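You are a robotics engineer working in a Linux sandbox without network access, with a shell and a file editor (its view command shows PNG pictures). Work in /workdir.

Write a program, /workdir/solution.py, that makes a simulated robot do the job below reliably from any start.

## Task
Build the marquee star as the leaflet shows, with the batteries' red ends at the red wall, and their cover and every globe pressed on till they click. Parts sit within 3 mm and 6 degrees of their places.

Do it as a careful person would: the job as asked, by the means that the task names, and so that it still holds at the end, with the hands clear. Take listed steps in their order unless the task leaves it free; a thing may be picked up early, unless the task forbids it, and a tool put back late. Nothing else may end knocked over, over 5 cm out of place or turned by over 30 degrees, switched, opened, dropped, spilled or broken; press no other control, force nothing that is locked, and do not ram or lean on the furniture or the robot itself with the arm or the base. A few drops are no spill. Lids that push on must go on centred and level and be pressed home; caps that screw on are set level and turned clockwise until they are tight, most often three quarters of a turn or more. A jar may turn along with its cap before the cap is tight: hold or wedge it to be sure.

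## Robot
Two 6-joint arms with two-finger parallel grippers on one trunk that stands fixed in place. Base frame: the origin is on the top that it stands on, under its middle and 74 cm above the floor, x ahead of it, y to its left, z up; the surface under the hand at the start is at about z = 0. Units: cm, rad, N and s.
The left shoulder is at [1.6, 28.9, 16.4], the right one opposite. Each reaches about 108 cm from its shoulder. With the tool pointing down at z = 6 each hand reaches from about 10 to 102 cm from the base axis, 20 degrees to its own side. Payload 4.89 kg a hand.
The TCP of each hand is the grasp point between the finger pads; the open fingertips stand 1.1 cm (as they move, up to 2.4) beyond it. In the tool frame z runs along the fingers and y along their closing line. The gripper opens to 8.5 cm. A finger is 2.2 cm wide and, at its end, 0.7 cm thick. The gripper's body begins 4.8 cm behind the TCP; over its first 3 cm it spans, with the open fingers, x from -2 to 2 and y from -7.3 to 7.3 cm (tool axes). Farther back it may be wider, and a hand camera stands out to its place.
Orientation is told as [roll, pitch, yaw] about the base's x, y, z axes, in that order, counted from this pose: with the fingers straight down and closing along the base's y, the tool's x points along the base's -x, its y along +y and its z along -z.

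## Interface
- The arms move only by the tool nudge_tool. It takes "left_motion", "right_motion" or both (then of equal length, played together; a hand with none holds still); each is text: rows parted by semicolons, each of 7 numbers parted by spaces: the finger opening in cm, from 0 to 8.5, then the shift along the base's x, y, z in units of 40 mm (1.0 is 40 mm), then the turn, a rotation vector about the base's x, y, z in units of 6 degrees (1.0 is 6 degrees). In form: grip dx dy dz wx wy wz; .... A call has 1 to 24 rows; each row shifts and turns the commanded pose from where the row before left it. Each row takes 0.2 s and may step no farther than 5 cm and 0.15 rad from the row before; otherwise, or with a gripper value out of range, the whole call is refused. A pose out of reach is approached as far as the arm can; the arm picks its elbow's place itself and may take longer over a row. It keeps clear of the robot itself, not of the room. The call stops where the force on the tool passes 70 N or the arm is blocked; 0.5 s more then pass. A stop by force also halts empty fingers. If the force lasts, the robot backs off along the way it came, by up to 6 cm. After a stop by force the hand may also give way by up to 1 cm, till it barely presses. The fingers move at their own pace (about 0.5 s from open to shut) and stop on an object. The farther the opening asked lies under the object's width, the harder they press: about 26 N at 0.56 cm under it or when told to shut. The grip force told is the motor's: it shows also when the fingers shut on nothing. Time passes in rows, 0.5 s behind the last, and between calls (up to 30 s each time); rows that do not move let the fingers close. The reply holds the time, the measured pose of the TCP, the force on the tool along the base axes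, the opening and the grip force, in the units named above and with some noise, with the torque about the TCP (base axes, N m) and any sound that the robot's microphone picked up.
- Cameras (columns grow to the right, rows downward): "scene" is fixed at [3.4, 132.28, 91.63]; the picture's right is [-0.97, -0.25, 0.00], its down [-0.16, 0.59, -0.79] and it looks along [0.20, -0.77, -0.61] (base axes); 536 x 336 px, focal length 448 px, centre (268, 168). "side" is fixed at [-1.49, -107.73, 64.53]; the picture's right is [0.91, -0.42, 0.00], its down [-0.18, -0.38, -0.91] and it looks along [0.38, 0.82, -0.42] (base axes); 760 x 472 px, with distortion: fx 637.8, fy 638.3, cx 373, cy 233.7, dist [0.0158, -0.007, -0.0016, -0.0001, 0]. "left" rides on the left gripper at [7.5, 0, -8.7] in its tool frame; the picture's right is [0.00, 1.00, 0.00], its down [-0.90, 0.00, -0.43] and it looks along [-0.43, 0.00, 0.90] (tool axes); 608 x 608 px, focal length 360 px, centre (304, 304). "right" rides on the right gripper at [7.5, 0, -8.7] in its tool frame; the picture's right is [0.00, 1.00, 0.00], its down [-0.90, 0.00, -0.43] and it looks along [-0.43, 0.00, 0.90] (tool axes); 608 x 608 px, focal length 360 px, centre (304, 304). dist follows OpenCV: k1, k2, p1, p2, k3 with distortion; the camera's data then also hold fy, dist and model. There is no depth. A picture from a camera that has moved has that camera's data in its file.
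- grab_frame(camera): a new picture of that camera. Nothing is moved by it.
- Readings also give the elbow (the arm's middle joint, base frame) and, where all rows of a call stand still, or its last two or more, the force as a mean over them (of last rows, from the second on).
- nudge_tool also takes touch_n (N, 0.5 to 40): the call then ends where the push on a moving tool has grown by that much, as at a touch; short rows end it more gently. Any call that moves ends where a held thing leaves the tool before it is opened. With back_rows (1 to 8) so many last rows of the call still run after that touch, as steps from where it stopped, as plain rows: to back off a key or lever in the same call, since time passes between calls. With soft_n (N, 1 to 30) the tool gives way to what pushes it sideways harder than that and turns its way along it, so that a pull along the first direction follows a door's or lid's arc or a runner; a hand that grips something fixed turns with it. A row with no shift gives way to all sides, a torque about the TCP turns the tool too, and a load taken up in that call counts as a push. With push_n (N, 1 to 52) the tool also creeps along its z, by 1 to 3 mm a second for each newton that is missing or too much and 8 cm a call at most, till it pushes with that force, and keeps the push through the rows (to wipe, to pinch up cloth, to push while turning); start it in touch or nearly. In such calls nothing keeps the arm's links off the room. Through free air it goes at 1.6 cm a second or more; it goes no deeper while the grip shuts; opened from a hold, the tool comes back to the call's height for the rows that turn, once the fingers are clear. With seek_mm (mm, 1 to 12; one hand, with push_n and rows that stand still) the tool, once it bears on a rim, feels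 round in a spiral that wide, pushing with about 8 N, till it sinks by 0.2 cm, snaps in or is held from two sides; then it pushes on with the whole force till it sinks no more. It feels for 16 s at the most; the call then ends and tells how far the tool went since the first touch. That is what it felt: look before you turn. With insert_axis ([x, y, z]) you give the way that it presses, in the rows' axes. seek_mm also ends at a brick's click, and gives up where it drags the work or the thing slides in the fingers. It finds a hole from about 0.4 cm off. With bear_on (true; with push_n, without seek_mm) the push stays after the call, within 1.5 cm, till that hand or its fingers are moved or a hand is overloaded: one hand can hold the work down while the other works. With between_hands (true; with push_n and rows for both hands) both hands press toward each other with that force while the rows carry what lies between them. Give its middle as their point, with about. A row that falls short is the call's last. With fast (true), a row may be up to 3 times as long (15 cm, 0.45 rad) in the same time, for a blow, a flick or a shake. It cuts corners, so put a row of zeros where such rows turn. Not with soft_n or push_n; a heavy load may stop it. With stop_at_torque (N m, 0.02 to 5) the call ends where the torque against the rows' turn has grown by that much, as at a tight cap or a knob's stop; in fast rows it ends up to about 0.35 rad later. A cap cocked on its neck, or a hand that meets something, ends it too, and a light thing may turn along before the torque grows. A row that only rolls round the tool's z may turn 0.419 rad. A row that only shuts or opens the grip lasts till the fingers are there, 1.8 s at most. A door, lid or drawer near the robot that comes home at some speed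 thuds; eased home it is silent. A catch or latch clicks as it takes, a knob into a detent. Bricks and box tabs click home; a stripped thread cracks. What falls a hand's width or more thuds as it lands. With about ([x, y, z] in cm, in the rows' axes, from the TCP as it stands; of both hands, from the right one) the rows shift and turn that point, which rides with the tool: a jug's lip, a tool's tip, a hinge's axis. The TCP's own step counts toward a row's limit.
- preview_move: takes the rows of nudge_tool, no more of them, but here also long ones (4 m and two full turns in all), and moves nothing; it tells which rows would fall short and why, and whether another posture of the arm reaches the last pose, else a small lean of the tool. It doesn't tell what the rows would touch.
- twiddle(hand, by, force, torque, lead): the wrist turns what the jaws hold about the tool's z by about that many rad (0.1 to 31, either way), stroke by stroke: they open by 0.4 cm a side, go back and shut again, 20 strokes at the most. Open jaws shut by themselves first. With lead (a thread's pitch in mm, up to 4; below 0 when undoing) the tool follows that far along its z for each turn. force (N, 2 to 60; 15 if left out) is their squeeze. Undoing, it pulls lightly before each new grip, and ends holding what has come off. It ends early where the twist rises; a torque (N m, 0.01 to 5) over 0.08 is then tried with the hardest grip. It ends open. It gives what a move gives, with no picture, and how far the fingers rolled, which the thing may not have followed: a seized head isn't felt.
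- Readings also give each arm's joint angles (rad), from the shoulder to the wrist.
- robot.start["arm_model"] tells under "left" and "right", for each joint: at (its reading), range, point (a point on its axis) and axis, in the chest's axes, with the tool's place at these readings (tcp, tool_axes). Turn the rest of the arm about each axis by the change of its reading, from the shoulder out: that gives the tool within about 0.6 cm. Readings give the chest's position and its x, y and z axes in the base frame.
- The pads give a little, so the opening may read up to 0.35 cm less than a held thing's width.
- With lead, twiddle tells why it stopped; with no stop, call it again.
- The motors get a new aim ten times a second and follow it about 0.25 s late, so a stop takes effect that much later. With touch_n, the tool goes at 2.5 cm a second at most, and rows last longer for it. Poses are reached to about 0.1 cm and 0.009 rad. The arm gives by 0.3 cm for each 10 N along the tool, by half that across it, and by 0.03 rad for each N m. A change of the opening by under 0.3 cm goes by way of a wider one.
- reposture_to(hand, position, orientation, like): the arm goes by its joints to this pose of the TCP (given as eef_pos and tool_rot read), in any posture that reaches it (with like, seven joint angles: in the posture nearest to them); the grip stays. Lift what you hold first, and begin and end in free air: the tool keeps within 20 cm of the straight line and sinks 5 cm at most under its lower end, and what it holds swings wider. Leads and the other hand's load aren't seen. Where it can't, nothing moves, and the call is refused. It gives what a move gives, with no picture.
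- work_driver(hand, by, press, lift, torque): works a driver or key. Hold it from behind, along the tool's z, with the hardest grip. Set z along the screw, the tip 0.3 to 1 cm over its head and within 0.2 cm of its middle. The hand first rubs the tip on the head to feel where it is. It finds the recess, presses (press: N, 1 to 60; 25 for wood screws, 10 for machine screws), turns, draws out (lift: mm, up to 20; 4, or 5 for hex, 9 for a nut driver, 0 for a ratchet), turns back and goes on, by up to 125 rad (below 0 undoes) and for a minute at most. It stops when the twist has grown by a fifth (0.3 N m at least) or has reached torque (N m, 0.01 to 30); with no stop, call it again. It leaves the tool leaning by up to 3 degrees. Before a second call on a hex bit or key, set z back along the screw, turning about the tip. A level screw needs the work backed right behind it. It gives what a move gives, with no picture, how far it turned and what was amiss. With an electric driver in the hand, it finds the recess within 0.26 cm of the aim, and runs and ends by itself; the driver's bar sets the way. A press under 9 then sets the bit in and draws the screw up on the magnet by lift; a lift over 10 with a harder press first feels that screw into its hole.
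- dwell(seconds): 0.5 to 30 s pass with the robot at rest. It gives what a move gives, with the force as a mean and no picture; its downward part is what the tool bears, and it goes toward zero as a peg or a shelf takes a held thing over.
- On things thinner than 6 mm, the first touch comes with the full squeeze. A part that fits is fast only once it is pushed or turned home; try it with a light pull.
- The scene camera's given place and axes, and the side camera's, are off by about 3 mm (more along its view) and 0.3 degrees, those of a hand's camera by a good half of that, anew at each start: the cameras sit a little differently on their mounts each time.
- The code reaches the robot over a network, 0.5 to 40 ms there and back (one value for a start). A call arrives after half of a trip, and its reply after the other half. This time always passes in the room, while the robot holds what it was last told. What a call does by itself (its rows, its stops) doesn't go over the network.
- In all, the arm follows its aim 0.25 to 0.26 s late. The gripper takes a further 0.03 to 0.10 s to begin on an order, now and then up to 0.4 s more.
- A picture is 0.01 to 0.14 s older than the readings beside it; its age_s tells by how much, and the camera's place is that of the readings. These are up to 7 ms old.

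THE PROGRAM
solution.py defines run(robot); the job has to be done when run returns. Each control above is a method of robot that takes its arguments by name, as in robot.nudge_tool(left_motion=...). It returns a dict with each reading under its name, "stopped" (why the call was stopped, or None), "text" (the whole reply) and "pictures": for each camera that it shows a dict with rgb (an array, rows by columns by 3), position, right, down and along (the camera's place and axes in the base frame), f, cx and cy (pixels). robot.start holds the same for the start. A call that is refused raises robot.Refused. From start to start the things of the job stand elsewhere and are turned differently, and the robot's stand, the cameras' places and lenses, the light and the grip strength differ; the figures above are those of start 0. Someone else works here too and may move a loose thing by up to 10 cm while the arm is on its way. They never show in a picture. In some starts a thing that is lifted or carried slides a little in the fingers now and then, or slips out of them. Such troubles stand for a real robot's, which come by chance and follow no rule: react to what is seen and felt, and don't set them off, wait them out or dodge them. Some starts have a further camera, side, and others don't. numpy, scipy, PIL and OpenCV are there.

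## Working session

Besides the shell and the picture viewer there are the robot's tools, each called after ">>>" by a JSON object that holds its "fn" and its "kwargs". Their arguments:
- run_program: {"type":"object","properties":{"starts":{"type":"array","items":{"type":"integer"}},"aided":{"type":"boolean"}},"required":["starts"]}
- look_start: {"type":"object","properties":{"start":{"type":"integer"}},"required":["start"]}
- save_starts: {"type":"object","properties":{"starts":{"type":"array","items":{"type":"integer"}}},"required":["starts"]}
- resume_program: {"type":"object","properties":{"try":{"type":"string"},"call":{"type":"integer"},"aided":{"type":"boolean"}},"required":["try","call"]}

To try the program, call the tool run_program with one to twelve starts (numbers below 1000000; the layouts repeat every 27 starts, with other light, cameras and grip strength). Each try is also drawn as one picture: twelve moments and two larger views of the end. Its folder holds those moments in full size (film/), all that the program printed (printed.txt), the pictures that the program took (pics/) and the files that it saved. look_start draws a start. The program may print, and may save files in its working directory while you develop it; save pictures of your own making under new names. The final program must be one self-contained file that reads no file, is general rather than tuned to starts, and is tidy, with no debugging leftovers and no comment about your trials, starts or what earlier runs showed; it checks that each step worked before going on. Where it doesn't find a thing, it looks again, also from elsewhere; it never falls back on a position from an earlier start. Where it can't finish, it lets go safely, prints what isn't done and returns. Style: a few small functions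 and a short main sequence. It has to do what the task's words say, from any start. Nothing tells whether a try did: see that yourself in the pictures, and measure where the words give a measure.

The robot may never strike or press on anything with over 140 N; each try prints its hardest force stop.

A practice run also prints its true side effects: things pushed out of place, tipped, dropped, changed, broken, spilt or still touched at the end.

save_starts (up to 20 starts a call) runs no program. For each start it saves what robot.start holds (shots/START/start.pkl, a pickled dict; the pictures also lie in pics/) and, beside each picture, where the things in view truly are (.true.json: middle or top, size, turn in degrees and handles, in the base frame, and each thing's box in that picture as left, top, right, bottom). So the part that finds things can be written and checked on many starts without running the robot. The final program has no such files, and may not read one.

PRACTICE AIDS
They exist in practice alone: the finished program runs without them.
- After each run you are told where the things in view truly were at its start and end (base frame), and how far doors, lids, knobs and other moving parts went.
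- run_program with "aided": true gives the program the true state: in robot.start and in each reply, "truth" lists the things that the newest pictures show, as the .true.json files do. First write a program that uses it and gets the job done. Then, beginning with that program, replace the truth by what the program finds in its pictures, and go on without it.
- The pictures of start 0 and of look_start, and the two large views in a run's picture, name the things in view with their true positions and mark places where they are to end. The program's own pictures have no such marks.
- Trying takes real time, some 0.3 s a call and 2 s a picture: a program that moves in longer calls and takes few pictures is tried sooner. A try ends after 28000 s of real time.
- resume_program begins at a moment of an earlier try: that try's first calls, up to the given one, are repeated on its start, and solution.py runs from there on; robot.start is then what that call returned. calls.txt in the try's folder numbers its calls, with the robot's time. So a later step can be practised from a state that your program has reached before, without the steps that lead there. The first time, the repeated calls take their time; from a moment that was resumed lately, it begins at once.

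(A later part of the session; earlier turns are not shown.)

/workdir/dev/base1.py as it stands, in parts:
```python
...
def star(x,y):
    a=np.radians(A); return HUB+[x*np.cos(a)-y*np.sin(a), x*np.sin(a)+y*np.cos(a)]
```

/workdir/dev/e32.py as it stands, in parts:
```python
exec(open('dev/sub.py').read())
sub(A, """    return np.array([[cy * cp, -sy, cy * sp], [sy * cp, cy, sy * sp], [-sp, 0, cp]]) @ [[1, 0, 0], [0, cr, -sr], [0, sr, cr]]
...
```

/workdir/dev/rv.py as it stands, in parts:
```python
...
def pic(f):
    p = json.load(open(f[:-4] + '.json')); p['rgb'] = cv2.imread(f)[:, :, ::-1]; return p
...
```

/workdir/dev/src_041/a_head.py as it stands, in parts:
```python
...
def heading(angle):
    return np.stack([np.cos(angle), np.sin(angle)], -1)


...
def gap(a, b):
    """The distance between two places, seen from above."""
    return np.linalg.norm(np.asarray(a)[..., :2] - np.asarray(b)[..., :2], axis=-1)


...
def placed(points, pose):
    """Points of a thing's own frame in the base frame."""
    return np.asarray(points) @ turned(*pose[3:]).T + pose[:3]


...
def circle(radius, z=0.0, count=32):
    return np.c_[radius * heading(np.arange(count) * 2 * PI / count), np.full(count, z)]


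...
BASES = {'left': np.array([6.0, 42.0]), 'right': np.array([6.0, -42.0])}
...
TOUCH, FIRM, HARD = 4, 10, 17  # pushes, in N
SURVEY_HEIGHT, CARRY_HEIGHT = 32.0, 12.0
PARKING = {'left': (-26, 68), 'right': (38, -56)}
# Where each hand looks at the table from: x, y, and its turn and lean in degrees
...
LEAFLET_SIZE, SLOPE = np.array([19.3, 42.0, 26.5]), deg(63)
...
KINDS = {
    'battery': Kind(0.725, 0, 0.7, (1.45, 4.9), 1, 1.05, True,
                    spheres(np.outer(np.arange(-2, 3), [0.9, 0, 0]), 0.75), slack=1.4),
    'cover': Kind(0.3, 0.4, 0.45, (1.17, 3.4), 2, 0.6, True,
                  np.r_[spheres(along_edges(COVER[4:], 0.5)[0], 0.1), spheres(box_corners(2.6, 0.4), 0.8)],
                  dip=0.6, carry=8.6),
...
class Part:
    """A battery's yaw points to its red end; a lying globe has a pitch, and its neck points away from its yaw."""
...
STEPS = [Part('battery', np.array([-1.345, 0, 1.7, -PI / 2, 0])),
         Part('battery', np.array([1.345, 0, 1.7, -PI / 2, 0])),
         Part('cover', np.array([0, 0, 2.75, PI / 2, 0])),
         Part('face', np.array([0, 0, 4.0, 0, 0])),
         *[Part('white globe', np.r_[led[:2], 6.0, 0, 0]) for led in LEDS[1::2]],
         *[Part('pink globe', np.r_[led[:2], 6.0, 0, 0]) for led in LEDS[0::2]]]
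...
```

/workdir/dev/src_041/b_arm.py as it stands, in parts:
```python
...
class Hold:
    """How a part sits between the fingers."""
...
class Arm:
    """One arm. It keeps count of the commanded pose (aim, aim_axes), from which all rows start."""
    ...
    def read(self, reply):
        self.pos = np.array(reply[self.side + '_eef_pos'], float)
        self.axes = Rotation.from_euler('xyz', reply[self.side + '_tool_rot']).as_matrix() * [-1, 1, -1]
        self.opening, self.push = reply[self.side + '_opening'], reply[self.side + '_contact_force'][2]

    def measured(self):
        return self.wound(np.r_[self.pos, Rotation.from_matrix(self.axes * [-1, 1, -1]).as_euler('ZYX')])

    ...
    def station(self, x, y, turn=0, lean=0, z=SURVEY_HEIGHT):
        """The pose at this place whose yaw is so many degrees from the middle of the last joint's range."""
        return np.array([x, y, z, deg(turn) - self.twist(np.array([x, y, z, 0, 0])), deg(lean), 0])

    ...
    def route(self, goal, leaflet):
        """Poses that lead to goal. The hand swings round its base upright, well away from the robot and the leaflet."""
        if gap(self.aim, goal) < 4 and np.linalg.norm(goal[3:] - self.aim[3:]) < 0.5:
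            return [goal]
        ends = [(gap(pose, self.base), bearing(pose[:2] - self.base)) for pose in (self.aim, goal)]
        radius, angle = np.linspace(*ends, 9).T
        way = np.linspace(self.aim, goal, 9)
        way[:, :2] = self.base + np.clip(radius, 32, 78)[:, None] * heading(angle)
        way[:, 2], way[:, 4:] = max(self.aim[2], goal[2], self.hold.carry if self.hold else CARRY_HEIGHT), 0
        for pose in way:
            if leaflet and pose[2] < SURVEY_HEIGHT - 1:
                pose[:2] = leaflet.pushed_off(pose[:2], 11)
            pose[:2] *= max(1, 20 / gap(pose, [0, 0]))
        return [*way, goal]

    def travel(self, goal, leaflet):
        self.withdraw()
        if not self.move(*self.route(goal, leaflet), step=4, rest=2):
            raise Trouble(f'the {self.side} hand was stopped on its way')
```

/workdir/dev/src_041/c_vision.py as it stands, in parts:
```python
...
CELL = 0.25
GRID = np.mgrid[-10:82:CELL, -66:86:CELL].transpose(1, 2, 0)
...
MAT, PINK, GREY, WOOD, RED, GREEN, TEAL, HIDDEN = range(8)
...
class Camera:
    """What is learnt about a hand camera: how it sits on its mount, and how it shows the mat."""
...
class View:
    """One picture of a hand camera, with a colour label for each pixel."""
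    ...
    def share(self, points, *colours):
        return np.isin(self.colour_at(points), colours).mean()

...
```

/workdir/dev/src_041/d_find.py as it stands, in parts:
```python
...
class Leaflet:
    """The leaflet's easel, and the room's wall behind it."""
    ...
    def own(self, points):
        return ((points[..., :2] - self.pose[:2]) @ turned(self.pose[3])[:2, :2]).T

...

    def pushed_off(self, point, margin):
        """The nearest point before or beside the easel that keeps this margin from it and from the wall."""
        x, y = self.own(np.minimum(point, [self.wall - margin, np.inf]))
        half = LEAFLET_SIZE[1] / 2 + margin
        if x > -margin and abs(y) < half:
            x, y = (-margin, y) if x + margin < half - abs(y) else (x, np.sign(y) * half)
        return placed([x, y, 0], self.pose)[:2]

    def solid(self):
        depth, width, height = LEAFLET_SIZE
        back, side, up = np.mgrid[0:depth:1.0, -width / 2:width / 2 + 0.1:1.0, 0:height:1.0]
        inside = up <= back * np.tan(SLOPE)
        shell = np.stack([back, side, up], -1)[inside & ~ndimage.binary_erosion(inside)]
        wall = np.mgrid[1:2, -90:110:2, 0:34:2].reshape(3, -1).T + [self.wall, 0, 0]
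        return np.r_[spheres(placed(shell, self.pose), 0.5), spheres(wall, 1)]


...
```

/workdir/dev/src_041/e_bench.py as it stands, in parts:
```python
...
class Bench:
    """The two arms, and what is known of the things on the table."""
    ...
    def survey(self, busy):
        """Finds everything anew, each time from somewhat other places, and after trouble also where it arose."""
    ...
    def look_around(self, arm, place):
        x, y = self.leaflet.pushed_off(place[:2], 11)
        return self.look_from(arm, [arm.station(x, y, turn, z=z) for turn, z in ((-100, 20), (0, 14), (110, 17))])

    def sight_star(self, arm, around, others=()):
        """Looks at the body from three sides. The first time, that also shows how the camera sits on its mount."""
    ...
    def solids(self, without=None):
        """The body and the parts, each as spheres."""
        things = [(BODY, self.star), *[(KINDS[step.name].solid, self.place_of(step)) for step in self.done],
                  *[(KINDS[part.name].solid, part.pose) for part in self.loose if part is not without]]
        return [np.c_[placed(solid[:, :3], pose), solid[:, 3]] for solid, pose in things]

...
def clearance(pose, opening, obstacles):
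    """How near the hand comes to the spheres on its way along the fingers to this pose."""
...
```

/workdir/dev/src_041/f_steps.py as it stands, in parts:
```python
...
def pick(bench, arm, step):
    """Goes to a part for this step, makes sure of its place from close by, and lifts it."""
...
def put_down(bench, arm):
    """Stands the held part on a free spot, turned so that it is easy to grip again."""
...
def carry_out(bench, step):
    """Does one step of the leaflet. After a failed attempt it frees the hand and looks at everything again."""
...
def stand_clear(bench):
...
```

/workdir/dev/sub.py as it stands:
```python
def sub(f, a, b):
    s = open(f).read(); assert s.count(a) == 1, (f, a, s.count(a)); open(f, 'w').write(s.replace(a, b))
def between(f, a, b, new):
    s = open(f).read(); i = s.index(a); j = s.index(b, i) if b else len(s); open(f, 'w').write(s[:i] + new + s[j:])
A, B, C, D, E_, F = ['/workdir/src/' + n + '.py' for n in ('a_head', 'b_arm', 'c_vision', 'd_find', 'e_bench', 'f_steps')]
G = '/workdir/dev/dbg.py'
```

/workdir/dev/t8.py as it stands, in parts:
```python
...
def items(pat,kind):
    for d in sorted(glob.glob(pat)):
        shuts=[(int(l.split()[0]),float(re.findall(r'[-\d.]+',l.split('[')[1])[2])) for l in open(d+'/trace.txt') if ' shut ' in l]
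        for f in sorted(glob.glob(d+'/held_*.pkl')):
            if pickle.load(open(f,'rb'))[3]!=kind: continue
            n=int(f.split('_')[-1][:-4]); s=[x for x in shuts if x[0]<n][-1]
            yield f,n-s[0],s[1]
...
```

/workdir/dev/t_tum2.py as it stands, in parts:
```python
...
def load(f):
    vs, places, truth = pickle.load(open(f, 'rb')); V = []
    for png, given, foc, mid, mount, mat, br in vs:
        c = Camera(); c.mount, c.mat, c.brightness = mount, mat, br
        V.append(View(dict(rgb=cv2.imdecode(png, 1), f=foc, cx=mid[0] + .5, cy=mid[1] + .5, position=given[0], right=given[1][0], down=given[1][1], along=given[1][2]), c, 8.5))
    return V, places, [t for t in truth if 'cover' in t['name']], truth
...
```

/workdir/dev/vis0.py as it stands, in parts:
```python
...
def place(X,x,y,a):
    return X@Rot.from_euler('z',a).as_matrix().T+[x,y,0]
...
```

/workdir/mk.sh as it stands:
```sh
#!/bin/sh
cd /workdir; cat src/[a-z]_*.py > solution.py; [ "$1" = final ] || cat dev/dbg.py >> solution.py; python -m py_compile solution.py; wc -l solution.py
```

View /workdir/v/a.png

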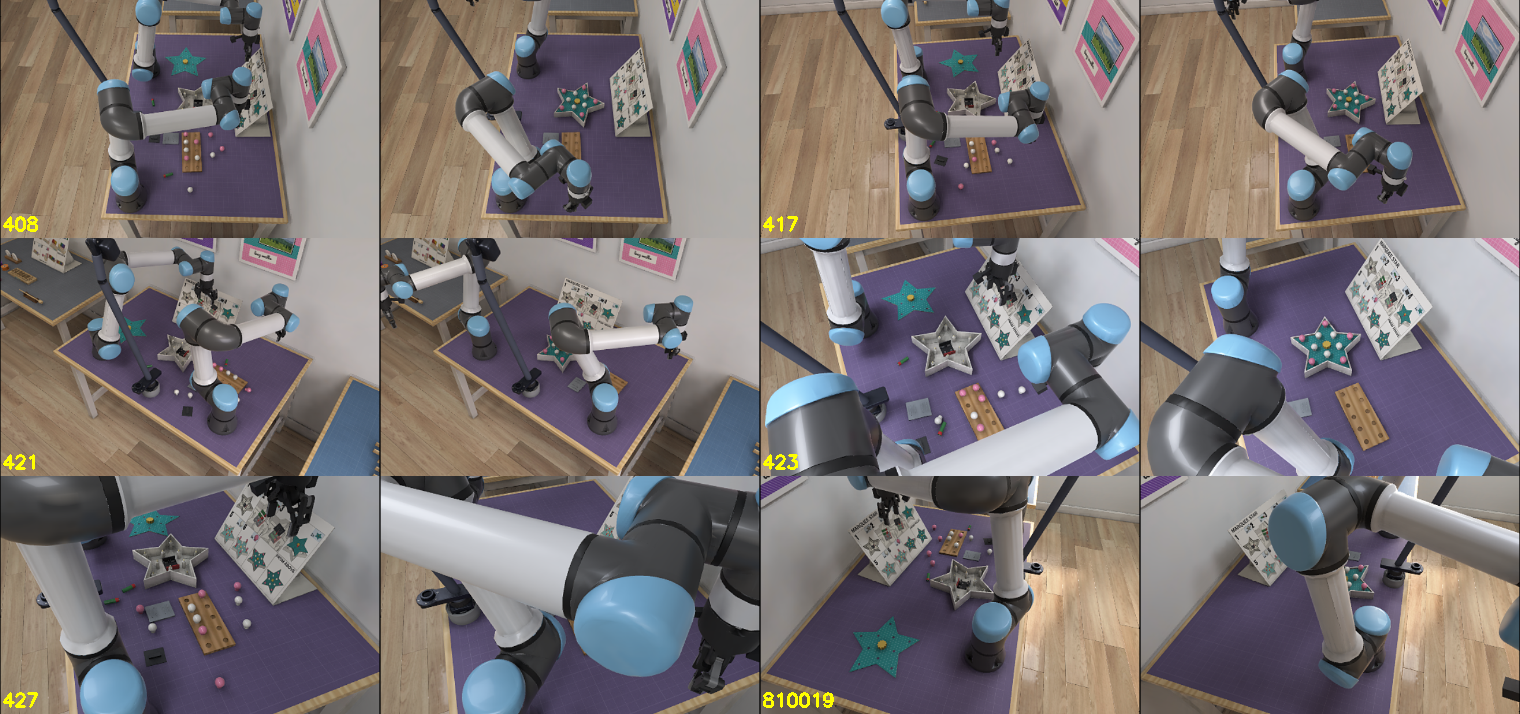

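```bash
cd /workdir && awk '$1<=330' runs/043_start540021/calls.txt | grep -v preview | awk '{printf "%s:%s%s ", $1, int($2), ($4=="grab_frame"?"G":"")}'; echo; python - <<'EOF'
import glob, json, os
d='/workdir/runs/043_start540021'
grabs=[int(l.split()[0]) for l in open(d+'/calls.txt') if 'grab_frame' in l]
pics=sorted([f for f in glob.glob(d+'/pics/*.png') if not os.path.basename(f).startswith('000_') and ('left' in os.path.basename(f) or 'right' in os.path.basename(f))], key=lambda f:int(os.path.basename(f).split('_')[0]))
for g,f in list(zip(grabs,pics))[12:50]:
    p=json.load(open(f[:-4]+'.json')); print(g, f[-9:-4], [round(v) for v in p['position']], end='; ')
EOF
python - <<'EOF'
import cv2, glob, numpy as np, os
fs = sorted(glob.glob('/workdir/runs/042_start427/film/*.png'))
T = [cv2.resize(cv2.imread(f), (380, 238)) for f in (fs[0], fs[-3], fs[-2])]
last = max(glob.glob('/workdir/runs/043_start431/pics/*_right.png'), key=lambda f: int(os.path.basename(f).split('_')[0]))
T.append(cv2.resize(cv2.imread(last)[:380], (380, 238)))
cv2.imwrite('/workdir/v/a.png', np.hstack(T))
EOF
```

```text
1:3 3:5 4:6G 6:9 7:9G 9:13 10:13G 12:17 13:17G 14:22 15:24 17:27 18:27G 20:30 21:30G 23:34 24:34G 26:38 27:38G 29:42 30:42G 32:46 33:46G 35:50 36:50G 38:55 39:55G 41:60 42:60G 48:74 49:74G 55:76 56:81 57:83 58:84 59:86 60:87 61:93 62:95 64:100 65:103 66:103G 68:107 69:107G 71:111 72:111G 74:115 75:115G 76:120 77:122 79:125 80:125G 82:129 83:129G 85:134 86:134G 88:138 89:138G 91:142 92:142G 94:145 95:146G 97:151 98:151G 100:156 101:160 102:160G 104:167 105:169 106:169G 108:174 109:174G 111:178 112:178G 114:195 115:195G 118:197 119:202 120:204 121:205 122:207 124:212 125:216 126:219 127:220 128:222 130:224 131:224G 133:226 134:230 135:232 136:233 137:235 139:240 140:240G 142:243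 143:244 144:246 145:247 146:248 147:249 148:250 149:251 150:252 151:254 152:255 153:256 154:257 155:258 156:259 157:260 158:261 159:262 160:264 161:265 162:266 163:267 164:268 165:269 166:270 167:272 180:278 181:284 182:284 183:284G 195:287 196:288 197:292 198:295 199:295 200:297 201:299 203:304 204:310 205:313 206:317 207:318 208:320 210:324 211:324G 213:326 214:330 215:332 216:333 217:335 219:340 220:342 221:342G 223:345 224:346 225:348 226:349 227:350 228:351 229:352 230:353 231:354 232:355 233:357 234:358 235:359 236:360 237:361 238:362 239:363 240:364 241:366 242:367 243:368 244:368 245:370 246:372 248:376 249:376G 251:378 252:383 253:386 254:387 255:388 256:389 258:394 259:395 260:395G 262:398 263:399 264:400 265:401 266:402 267:403 268:405 269:406 270:407 271:408 272:409 273:410 274:411 275:412 276:414 277:415 278:416 279:417 280:418 281:419 282:420 283:421 284:423 285:428 286:430 288:436 289:441 290:443 291:443G 293:448 294:448G 296:452 297:452G 299:458 300:458G 302:460 303:469 304:471 305:472 306:474 307:475 309:479 310:479G 312:483 313:483G 315:487 316:487G 318:490 319:490G 321:496 322:496G 324:501 325:504 326:504G 327:509 328:511 330:514 
42 right [40, 11, 26]; 49 right [22, -31, 22]; 66 _left [37, 31, 41]; 69 _left [28, 30, 43]; 72 _left [39, 53, 41]; 75 _left [34, 61, 43]; 80 right [42, -33, 41]; 83 right [33, -39, 43]; 86 right [24, -17, 43]; 89 right [14, 1, 43]; 92 right [27, 17, 42]; 95 right [37, -6, 41]; 98 right [22, -19, 41]; 102 right [24, -34, 41]; 106 right [29, 19, 29]; 109 right [29, 7, 23]; 112 right [41, 11, 26]; 115 right [21, -32, 22]; 131 right [41, -20, 21]; 140 right [32, 21, 21]; 183 right [5, -20, 21]; 211 right [44, -14, 21]; 221 right [35, 5, 21]; 249 right [25, -27, 22]; 260 right [34, 6, 21]; 291 _left [38, 19, 29]; 294 _left [27,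 16, 23]; 297 _left [33, 6, 26]; 300 _left [27, 45, 33]; 310 _left [40, 25, 41]; 313 _left [31, 26, 42]; 316 _left [44, 48, 41]; 319 _left [39, 57, 43]; 322 _left [30, 53, 41]; 326 _left [39, 41, 41]; 331 right [45, -38, 41]; 334 right [36, -43, 43]; 337 right [29, -21, 43]; 
```

View /workdir/v/a.png

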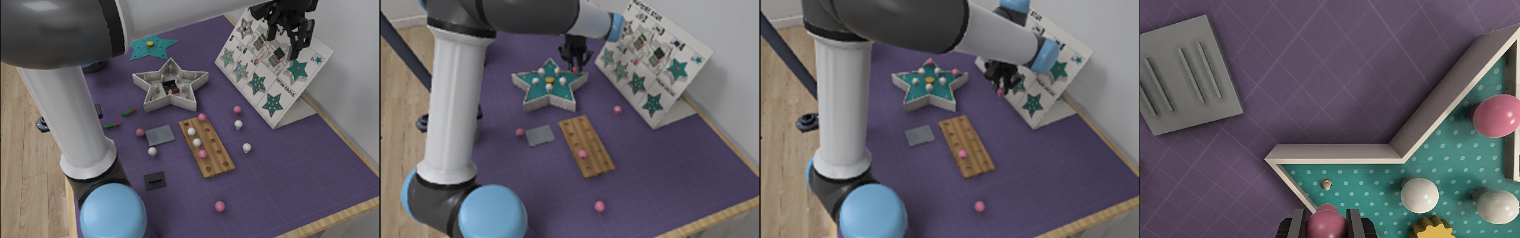

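```bash
cd /workdir && cat > solution.py <<'EOF'
def run(robot):
    print(robot.start['stopped'], robot.start['right_eef_pos'], robot.start['right_contact_force'], 'leant' in robot.start['text'])
EOF
python - <<'EOF'
exec(open('/workdir/dev/rv.py').read())
for f in sorted(glob.glob('/workdir/runs/043_start431/pics/*_right.png'), key=lambda f: int(os.path.basename(f).split('_')[0]))[-9:]:
    v = View(pic(f), Camera(), 3); P = circle(0.6, 6.0, 12) + [14.2, 22.6, 0]
    print(f[-13:], 'pink %.2f hidden %.2f' % (v.share(P, PINK, RED), v.share(P, HIDDEN)), end='; ')
EOF
```

```text
462_right.png pink 0.00 hidden 0.00; 488_right.png pink 0.00 hidden 1.00; 497_right.png pink 0.00 hidden 0.00; 523_right.png pink 0.00 hidden 1.00; 533_right.png pink 0.00 hidden 1.00; 558_right.png pink 0.00 hidden 1.00; 579_right.png pink 0.00 hidden 1.00; 598_right.png pink 0.00 hidden 1.00; 607_right.png pink 0.00 hidden 1.00; 
```

>>> {"fn": "resume_program", "kwargs": {"try": "043_start540021", "call": 60}}

```text
start 540021: the program ran to its end; ended at 88 s after 0 calls; force stops 0; side effects: none; picture: runs/044_start540021/film.png
truly, at the start (base frame, cm): marquee star middle [35.1, 13.0, 2.4], turned -90.0 degrees; star face middle [34.6, 48.4, 0.9], turned -7.0 degrees; green battery middle [22.1, -28.1, 0.7], turned 84.0 degrees; green battery middle [13.2, -23.4, 0.7], turned -25.0 degrees; battery cover middle [21.8, -19.9, 0.5], turned -66.0 degrees; pink globe middle [31.6, -5.7, 2.2], turned -88.0 degrees; white globe middle [31.7, -10.5, 2.2], turned -88.0 degrees; pink globe middle [32.0, -20.1, 2.2], turned -88.0 degrees; white globe middle [31.9, -15.3, 2.2], turned -88.0 degrees; pink globe middle [45.4, -6.4, 1.6], turned 106.0 degrees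; white globe middle [33.0, -28.0, 1.6], turned 108.0 degrees; pink globe middle [37.2, -10.3, 2.2], turned -88.0 degrees; white globe middle [56.4, -25.1, 1.6], turned -91.0 degrees; pink globe middle [29.9, -34.5, 1.6], turned -146.0 degrees; white globe middle [52.6, -6.3, 1.6], turned -159.0 degrees; star leaflet middle [66.1, 20.6, 13.3], turned -92.0 degrees
truly, at the end (base frame, cm): marquee star middle [35.1, 13.0, 2.4], turned -90.0 degrees; star face middle [34.6, 48.4, 0.9], turned -7.0 degrees; green battery middle [22.1, -29.5, 0.7], turned 78.0 degrees; green battery middle [13.2, -23.4, 0.7], turned -25.0 degrees; battery cover middle [21.8, -19.9, 0.5], turned -66.0 degrees; pink globe middle [31.6, -5.7, 2.2], turned -88.0 degrees; white globe middle [31.7, -10.5, 2.2], turned -88.0 degrees; pink globe middle [32.0, -20.1, 2.2], turned -88.0 degrees; white globe middle [31.9, -15.3, 2.2], turned -88.0 degrees; pink globe middle [45.4, -6.4, 1.6], turned 106.0 degrees; white globe middle [33.0, -28.0, 1.6], turned 108.0 degrees; pink globe middle [37.2, -10.3, 2.2], turned -88.0 degrees; white globe middle [56.4, -25.1, 1.6], turned -91.0 degrees; pink globe middle [29.9, -34.5, 1.6], turned -146.0 degrees; white globe middle [52.6, -6.3, 1.6], turned -159.0 degrees; globe holder middle [34.6, -15.2, 0.6], turned -88.0 degrees
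stopped in row 2 (right hand): the held thing left the tool; the commanded pose is now the measured one [22.57, -26.56, 13.11] [0.8, -0.6, 0.7] False
```

```bash
cd /workdir && cat > dev/t_route.py <<'EOF'
# least room between the easel/wall and the held face or the hand, along random routes
exec(open('/workdir/dev/t_moved.py').read().split('def moved')[0])
rng = np.random.default_rng(1)
def arm_of(side):
    a = Arm.__new__(Arm); a.side, a.base, a.hold, a.bumps = side, BASES[side], None, []; return a
worst = {}
for lay, pose in sorted(poses.items()):
    L = Leaflet(pose, 78.4 if pose[0] > 53.2 else 73.5); S = L.solid(); T3, T2 = KDTree(S[:, :3]), KDTree(S[:, :2]); res = []
    for side, name in (('left', 'face'), ('right', 'white globe')):
        a = arm_of(side); a.hold = Hold(name, 3.4, np.array([0, 0, 2.5]), 0, (0, 0), 0.4, True); r = KINDS[name].radius; low, rad = 99, 99
        def spot():
            while True:
                p = a.base + rng.uniform(26, 62) * heading(rng.uniform(-1.2, 1.2))
                if T2.query(p)[0] > max(r + 1, 10) and p[0] > 15: return a.station(*p, rng.uniform(-150, 150), z=12)
        for _ in range(40):
            a.aim = spot(); way = [a.aim, *a.route(spot(), L)]
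            rad = min(rad, gap(np.array(way[1:-1] or [[99, 0]]), a.base).min())
            for p in np.concatenate([np.linspace(u, v, 4) for u, v in zip(way, way[1:])]):
                low = min(low, T3.query(circle(r, -2.5, 48) + p[:3])[0].min() - 0.5 if name == 'face' else clearance(p, 8.5, S[gap(S, p) < 16]))
        res += [low, rad]
    worst[lay] = res
W = np.array(list(worst.values())); print(len(W), 'layouts')
for i, n in enumerate(('face room', 'left radius', 'hand room', 'right radius')): print(n, np.sort(W[:, i])[:9].round(1))
EOF
echo before; python dev/t_route.py; python - <<'EOF'
exec(open('dev/sub.py').read())
sub(A, "SURVEY_HEIGHT, CARRY_HEIGHT = 32.0, 12.0\n", "SURVEY_HEIGHT, CARRY_HEIGHT, HAND_ROOM = 32.0, 12.0, 11.0\n")
sub(B, """        for pose in way:
            if leaflet and pose[2] < SURVEY_HEIGHT - 1:
                pose[:2] = leaflet.pushed_off(pose[:2], 11)
            pose[:2] *= max(1, 20 / gap(pose, [0, 0]))
""", """        way[:, :2] *= np.maximum(1, 20 / gap(way, [0, 0]))[:, None]
        if leaflet and way[0, 2] < SURVEY_HEIGHT - 1:
            way = leaflet.way_round(way, max(HAND_ROOM, KINDS[self.hold.name].radius + 3 if self.hold else 0))
""")
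between(D, "    def pushed_off(self, point, margin):", "    def solid(self):", '''    def pushed_off(self, point, margin=HAND_ROOM):
        """The nearest point with room for the hand before the easel, or with this margin to its side and the wall."""
        x, y = self.own(np.minimum(point, [self.wall - margin, np.inf]))
        half = LEAFLET_SIZE[1] / 2 + margin
        if x > -HAND_ROOM and abs(y) < half:
            x, y = (-HAND_ROOM, y) if x + HAND_ROOM < half - abs(y) else (x, np.sign(y) * half)
        return placed([x, y, 0], self.pose)[:2]

    def way_round(self, poses, margin):
        """The poses, pushed off the easel, with one more where the way would cut its corner."""
        poses = np.array([np.r_[self.pushed_off(pose[:2], margin), pose[2:]] for pose in poses])
        half = LEAFLET_SIZE[1] / 2 + margin
        for index, pose in enumerate(poses):
            yield pose
            x, y = self.own(poses[index:index + 2])
            if x.max() > 0.1 - HAND_ROOM and abs(y).min() < half - 0.1:
                yield np.r_[placed([-HAND_ROOM, np.sign(y.sum()) * half, pose[2]], self.pose), pose[3:]]

''')
sub(E_, "self.leaflet.pushed_off(place[:2], 11)", "self.leaflet.pushed_off(place[:2])")
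EOF
grep -n -A3 "yield np.r_\[placed(\[-HAND" src/d_find.py; ./mk.sh final; awk 'length>120{print FNR}' solution.py; echo after; python dev/t_route.py
```

```text
before
27 layouts
face room [0. 0. 0. 0. 0. 0. 0. 0. 0.]
left radius [29.1 30.3 30.9 32.  32.  32.  32.  32.  32. ]
hand room [0.9 0.9 1.3 1.6 1.6 1.6 2.1 2.1 2.2]
right radius [30.2 31.8 32.  32.  32.  32.  32.  32.  32. ]
35:                yield np.r_[placed([-HAND_ROOM, np.sign(y.sum()) * half, pose[2]], self.pose), pose[3:]]
36-
37-    def solid(self):
38-        depth, width, height = LEAFLET_SIZE
1314 solution.py
after
27 layouts
face room [0.9 0.9 0.9 1.  1.1 1.1 1.1 1.1 1.1]
left radius [27.8 29.1 29.7 31.4 31.5 32.  32.  32.  32. ]
hand room [0.9 0.9 1.6 1.6 1.8 2.1 2.1 2.2 2.3]
right radius [29.1 31.3 32.  32.  32.  32.  32.  32.  32. ]
```

```bash
cd /workdir && cat > dev/h_face.py <<'EOF'

# ---- harness: regrip the face on the worst spots beside the easel
def _test(robot):
    bench = Bench(robot); arm, step = bench.left, STEPS[3]
    bench.survey(arm); bench.sight_star(arm, bench.star)
    usual = bench.free_spots
    def worst(arm, radius):
        spots = GRID[::4, ::4].reshape(-1, 2)
        room = ndimage.distance_transform_edt(bench.free)[::4, ::4].ravel() * CELL + 1.5
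        room = np.minimum(room, KDTree(np.vstack([bench.leaflet.solid(), *bench.solids()])[:, :2]).query(spots)[0])
        ok = spots[(abs(gap(spots, arm.base) - 48) < 14) & (spots[:, 0] > 15) & (room > radius + 1)]
        x, y = bench.leaflet.own(ok); print(len(ok), 'spots', end='; ')
        return [ok[np.argmax(x - 0.5 * y)]]
    for spots in (usual, worst):
        bench.free_spots = spots
        for attempt in range(3):
            try:
                if attempt: bench.survey(arm)
                pick(bench, arm, step)
                bench.travel(arm, arm.station(*bench.star[:2], z=arm.hold.carry))
                put_down(bench, arm); print(bench.loose[-1].pose[:2], end='; '); break
            except Trouble as t:
                print(t); bench.strayed.append(Part('face', arm.measured()))
    bench.free_spots = usual
    carry_out(bench, step); stand_clear(bench)
_run = _test
EOF
./mk.sh && cat dev/h_face.py >> solution.py
```

```text
1377 solution.py
```

>>> {"fn": "run_program", "kwargs": {"starts": [270015,413,429], "aided": true}}

```text
start 270015: the program ran to its end; ended at 252 s after 136 calls; force stops 0; side effects: none; picture: runs/045_start270015/film.png
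truly, at the start (base frame, cm): marquee star middle [28.8, 20.4, 2.4], turned -91.0 degrees; star face middle [26.9, 53.6, 0.9], turned 176.0 degrees; green battery middle [10.4, 6.9, 0.7], turned 65.0 degrees; green battery middle [18.3, -30.6, 0.7], turned 24.0 degrees; battery cover middle [14.1, -19.8, 0.5], turned -70.0 degrees; pink globe middle [27.8, -2.1, 2.2], turned -90.0 degrees; white globe middle [24.0, -6.6, 1.2], turned -83.0 degrees; pink globe middle [27.8, -16.5, 2.2], turned -90.0 degrees; white globe middle [24.4, -11.9, 1.6], turned -100.0 degrees; pink globe middle [44.2, -3.1, 1.6], turned 88.0 degrees; white globe middle [30.6, -24.4, 1.6], turned -2.0 degrees; pink globe middle [50.8, -6.6, 1.6], turned 153.0 degrees; white globe middle [42.3, -8.6, 1.6], turned -11.0 degrees; pink globe middle [41.6, -24.6, 1.6], turned 111.0 degrees; white globe middle [33.3, -11.7, 2.2], turned -90.0 degrees; star leaflet middle [58.8, 29.6, 13.3], turned -80.0 degrees
truly, at the end (base frame, cm): marquee star middle [28.8, 20.4, 2.4], turned -91.0 degrees; star face middle [26.2, 21.3, 4.5], turned 53.0 degrees; green battery middle [10.4, 6.9, 0.7], turned 65.0 degrees; green battery middle [18.3, -30.6, 0.7], turned 24.0 degrees; battery cover middle [14.1, -19.8, 0.5], turned -70.0 degrees; pink globe middle [27.8, -2.1, 2.2], turned -90.0 degrees; white globe middle [24.0, -6.6, 1.2], turned -83.0 degrees; pink globe middle [27.8, -16.5, 2.2], turned -90.0 degrees; white globe middle [24.4, -11.9, 1.6], turned -100.0 degrees; pink globe middle [44.2, -3.1, 1.6], turned 88.0 degrees; white globe middle [30.6, -24.4, 1.6], turned -2.0 degrees; pink globe middle [50.8, -6.6, 1.6], turned 153.0 degrees; white globe middle [42.3, -8.6, 1.6], turned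 -11.0 degrees; pink globe middle [41.6, -24.6, 1.6], turned 111.0 degrees; white globe middle [33.3, -11.7, 2.2], turned -90.0 degrees
[44. 65.]; 76 spots; [54. 66.];

start 413: the program ran to its end; ended at 242 s after 123 calls; force stops 0; side effects: none; picture: runs/045_start413/film.png
truly, at the start (base frame, cm): marquee star middle [32.4, 21.3, 2.4], turned -94.0 degrees; star face middle [30.8, 60.5, 0.9], turned -59.0 degrees; green battery middle [8.0, 13.9, 0.7], turned 109.0 degrees; green battery middle [6.5, -12.8, 0.7], turned -119.0 degrees; battery cover middle [12.1, -21.1, 0.5], turned -3.0 degrees; pink globe middle [27.8, -2.1, 2.2], turned -90.0 degrees; white globe middle [27.8, -6.9, 2.2], turned -90.0 degrees; pink globe middle [27.8, -16.5, 2.2], turned -90.0 degrees; white globe middle [27.8, -11.7, 2.2], turned -90.0 degrees; pink globe middle [40.2, -3.2, 1.6], turned 18.0 degrees; white globe middle [32.1, -32.1, 1.6], turned -79.0 degrees; pink globe middle [33.3, -6.9, 2.2], turned -90.0 degrees; white globe middle [33.3, -16.5, 2.2], turned -90.0 degrees; pink globe middle [47.0, -15.9, 1.6], turned -33.0 degrees; white globe middle [47.9, -8.6, 1.6], turned 156.0 degrees; star leaflet middle [60.8, 22.7, 13.3], turned -91.0 degrees
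truly, at the end (base frame, cm): marquee star middle [32.4, 21.3, 2.4], turned -94.0 degrees; star face middle [32.2, 21.3, 4.5], turned -94.0 degrees; green battery middle [8.0, 13.9, 0.7], turned 109.0 degrees; green battery middle [6.5, -12.8, 0.7], turned -119.0 degrees; battery cover middle [12.1, -21.1, 0.5], turned -3.0 degrees; pink globe middle [27.8, -2.1, 2.2], turned -90.0 degrees; white globe middle [27.8, -6.9, 2.2], turned -90.0 degrees; pink globe middle [27.8, -16.5, 2.2], turned -90.0 degrees; white globe middle [27.8, -11.7, 2.2], turned -90.0 degrees; pink globe middle [40.2, -3.2, 1.6], turned 18.0 degrees; white globe middle [32.1, -32.1, 1.6], turned -79.0 degrees; pink globe middle [33.3, -6.9, 2.2], turned -90.0 degrees; white globe middle [33.3, -16.5, 2.2], turned -90.0 degrees; pink globe middle [47.0, -15.9, 1.6], turned -33.0 degrees; white globe middle [47.9, -8.6, 1.6], turned 156.0 degrees
[45. 63.]; 255 spots; [59. 60.];

start 429: the program ran to its end; ended at 241 s after 121 calls; force stops 0; side effects: none; picture: runs/045_start429/film.png
truly, at the start (base frame, cm): marquee star middle [35.6, 22.2, 2.4], turned -88.0 degrees; star face middle [44.3, 57.4, 0.9], turned 0.0 degrees; green battery middle [16.7, 12.5, 0.7], turned 24.0 degrees; green battery middle [56.0, 5.0, 0.7], turned -92.0 degrees; battery cover middle [12.6, -10.4, 0.5], turned -48.0 degrees; pink globe middle [31.5, 3.2, 1.6], turned 84.0 degrees; white globe middle [24.7, -13.4, 1.2], turned 58.0 degrees; pink globe middle [32.8, -16.5, 2.2], turned -90.0 degrees; white globe middle [32.8, -11.7, 2.2], turned -90.0 degrees; pink globe middle [47.8, 1.2, 1.6], turned 115.0 degrees; white globe middle [20.6, -25.5, 1.6], turned 143.0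 degrees; pink globe middle [44.9, -11.7, 1.6], turned 97.0 degrees; white globe middle [50.5, -17.0, 1.6], turned 14.0 degrees; pink globe middle [28.5, -29.5, 1.6], turned 180.0 degrees; white globe middle [38.3, -11.7, 2.2], turned -90.0 degrees; star leaflet middle [68.9, 15.9, 13.3], turned -89.0 degrees
truly, at the end (base frame, cm): marquee star middle [35.6, 22.2, 2.4], turned -88.0 degrees; star face middle [34.5, 23.4, 4.5], turned -16.0 degrees; green battery middle [56.0, 5.0, 0.7], turned -92.0 degrees; pink globe middle [31.5, 3.2, 1.6], turned 84.0 degrees; white globe middle [24.7, -13.4, 1.2], turned 58.0 degrees; pink globe middle [32.8, -16.5, 2.2], turned -90.0 degrees; white globe middle [32.8, -11.7, 2.2], turned -90.0 degrees; pink globe middle [47.8, 1.2, 1.6], turned 115.0 degrees; white globe middle [20.6, -25.5, 1.6], turned 143.0 degrees; pink globe middle [44.9, -11.7, 1.6], turned 97.0 degrees; white globe middle [50.5, -17.0, 1.6], turned 14.0 degrees; pink globe middle [28.5, -29.5, 1.6], turned 180.0 degrees; white globe middle [38.3, -11.7, 2.2], turned -90.0 degrees
[37. 58.]; 428 spots; [64. 58.];
```

```bash
cd /workdir && ./mk.sh final; python dev/t_moved.py runs/045_*; grep -E "TROUBLE|SAID|SHORT|put the" runs/045_*/trace.txt | cut -c10-150
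```

```text
1314 solution.py
3 runs
start270015/trace.txt:  78  140   choose put the face down cost 0.78 [44.  65.   2.8 48.   0.   0. ] clear 8.87 [ 44.   65.    0.4 336.    0.
start270015/trace.txt:  96  180   choose put the face down cost 0.20 [54.  66.   2.8 48.   0.   0. ] clear 7.69 [54.  66.   0.4 48.   0. ] q1
start413/trace.txt:  66  133   choose put the face down cost 0.79 [45.  63.   2.8 48.   0.   0. ] clear 9.00 [45.  63.   0.4 48.   0. ] q1.00
start413/trace.txt:  82  170   choose put the face down cost 0.31 [59.  60.   2.8 24.   0.   0. ] clear 7.43 [59.  60.   0.4 24.   0. ] q1.00
start429/trace.txt:  65  131   choose put the face down cost 0.76 [37.  58.   2.8 48.   0.   0. ] clear 9.00 [37.  58.   0.4 48.   0. ] q1.00
start429/trace.txt:  81  168   choose put the face down cost 0.52 [64.  58.   2.8 24.   0.   0. ] clear 7.43 [64.  58.   0.4 24.   0. ] q1.00
```

```bash
cd /workdir && ./mk.sh && rm -rf dev/src_046 && cp -r src dev/src_046
```

```text
1377 solution.py
```

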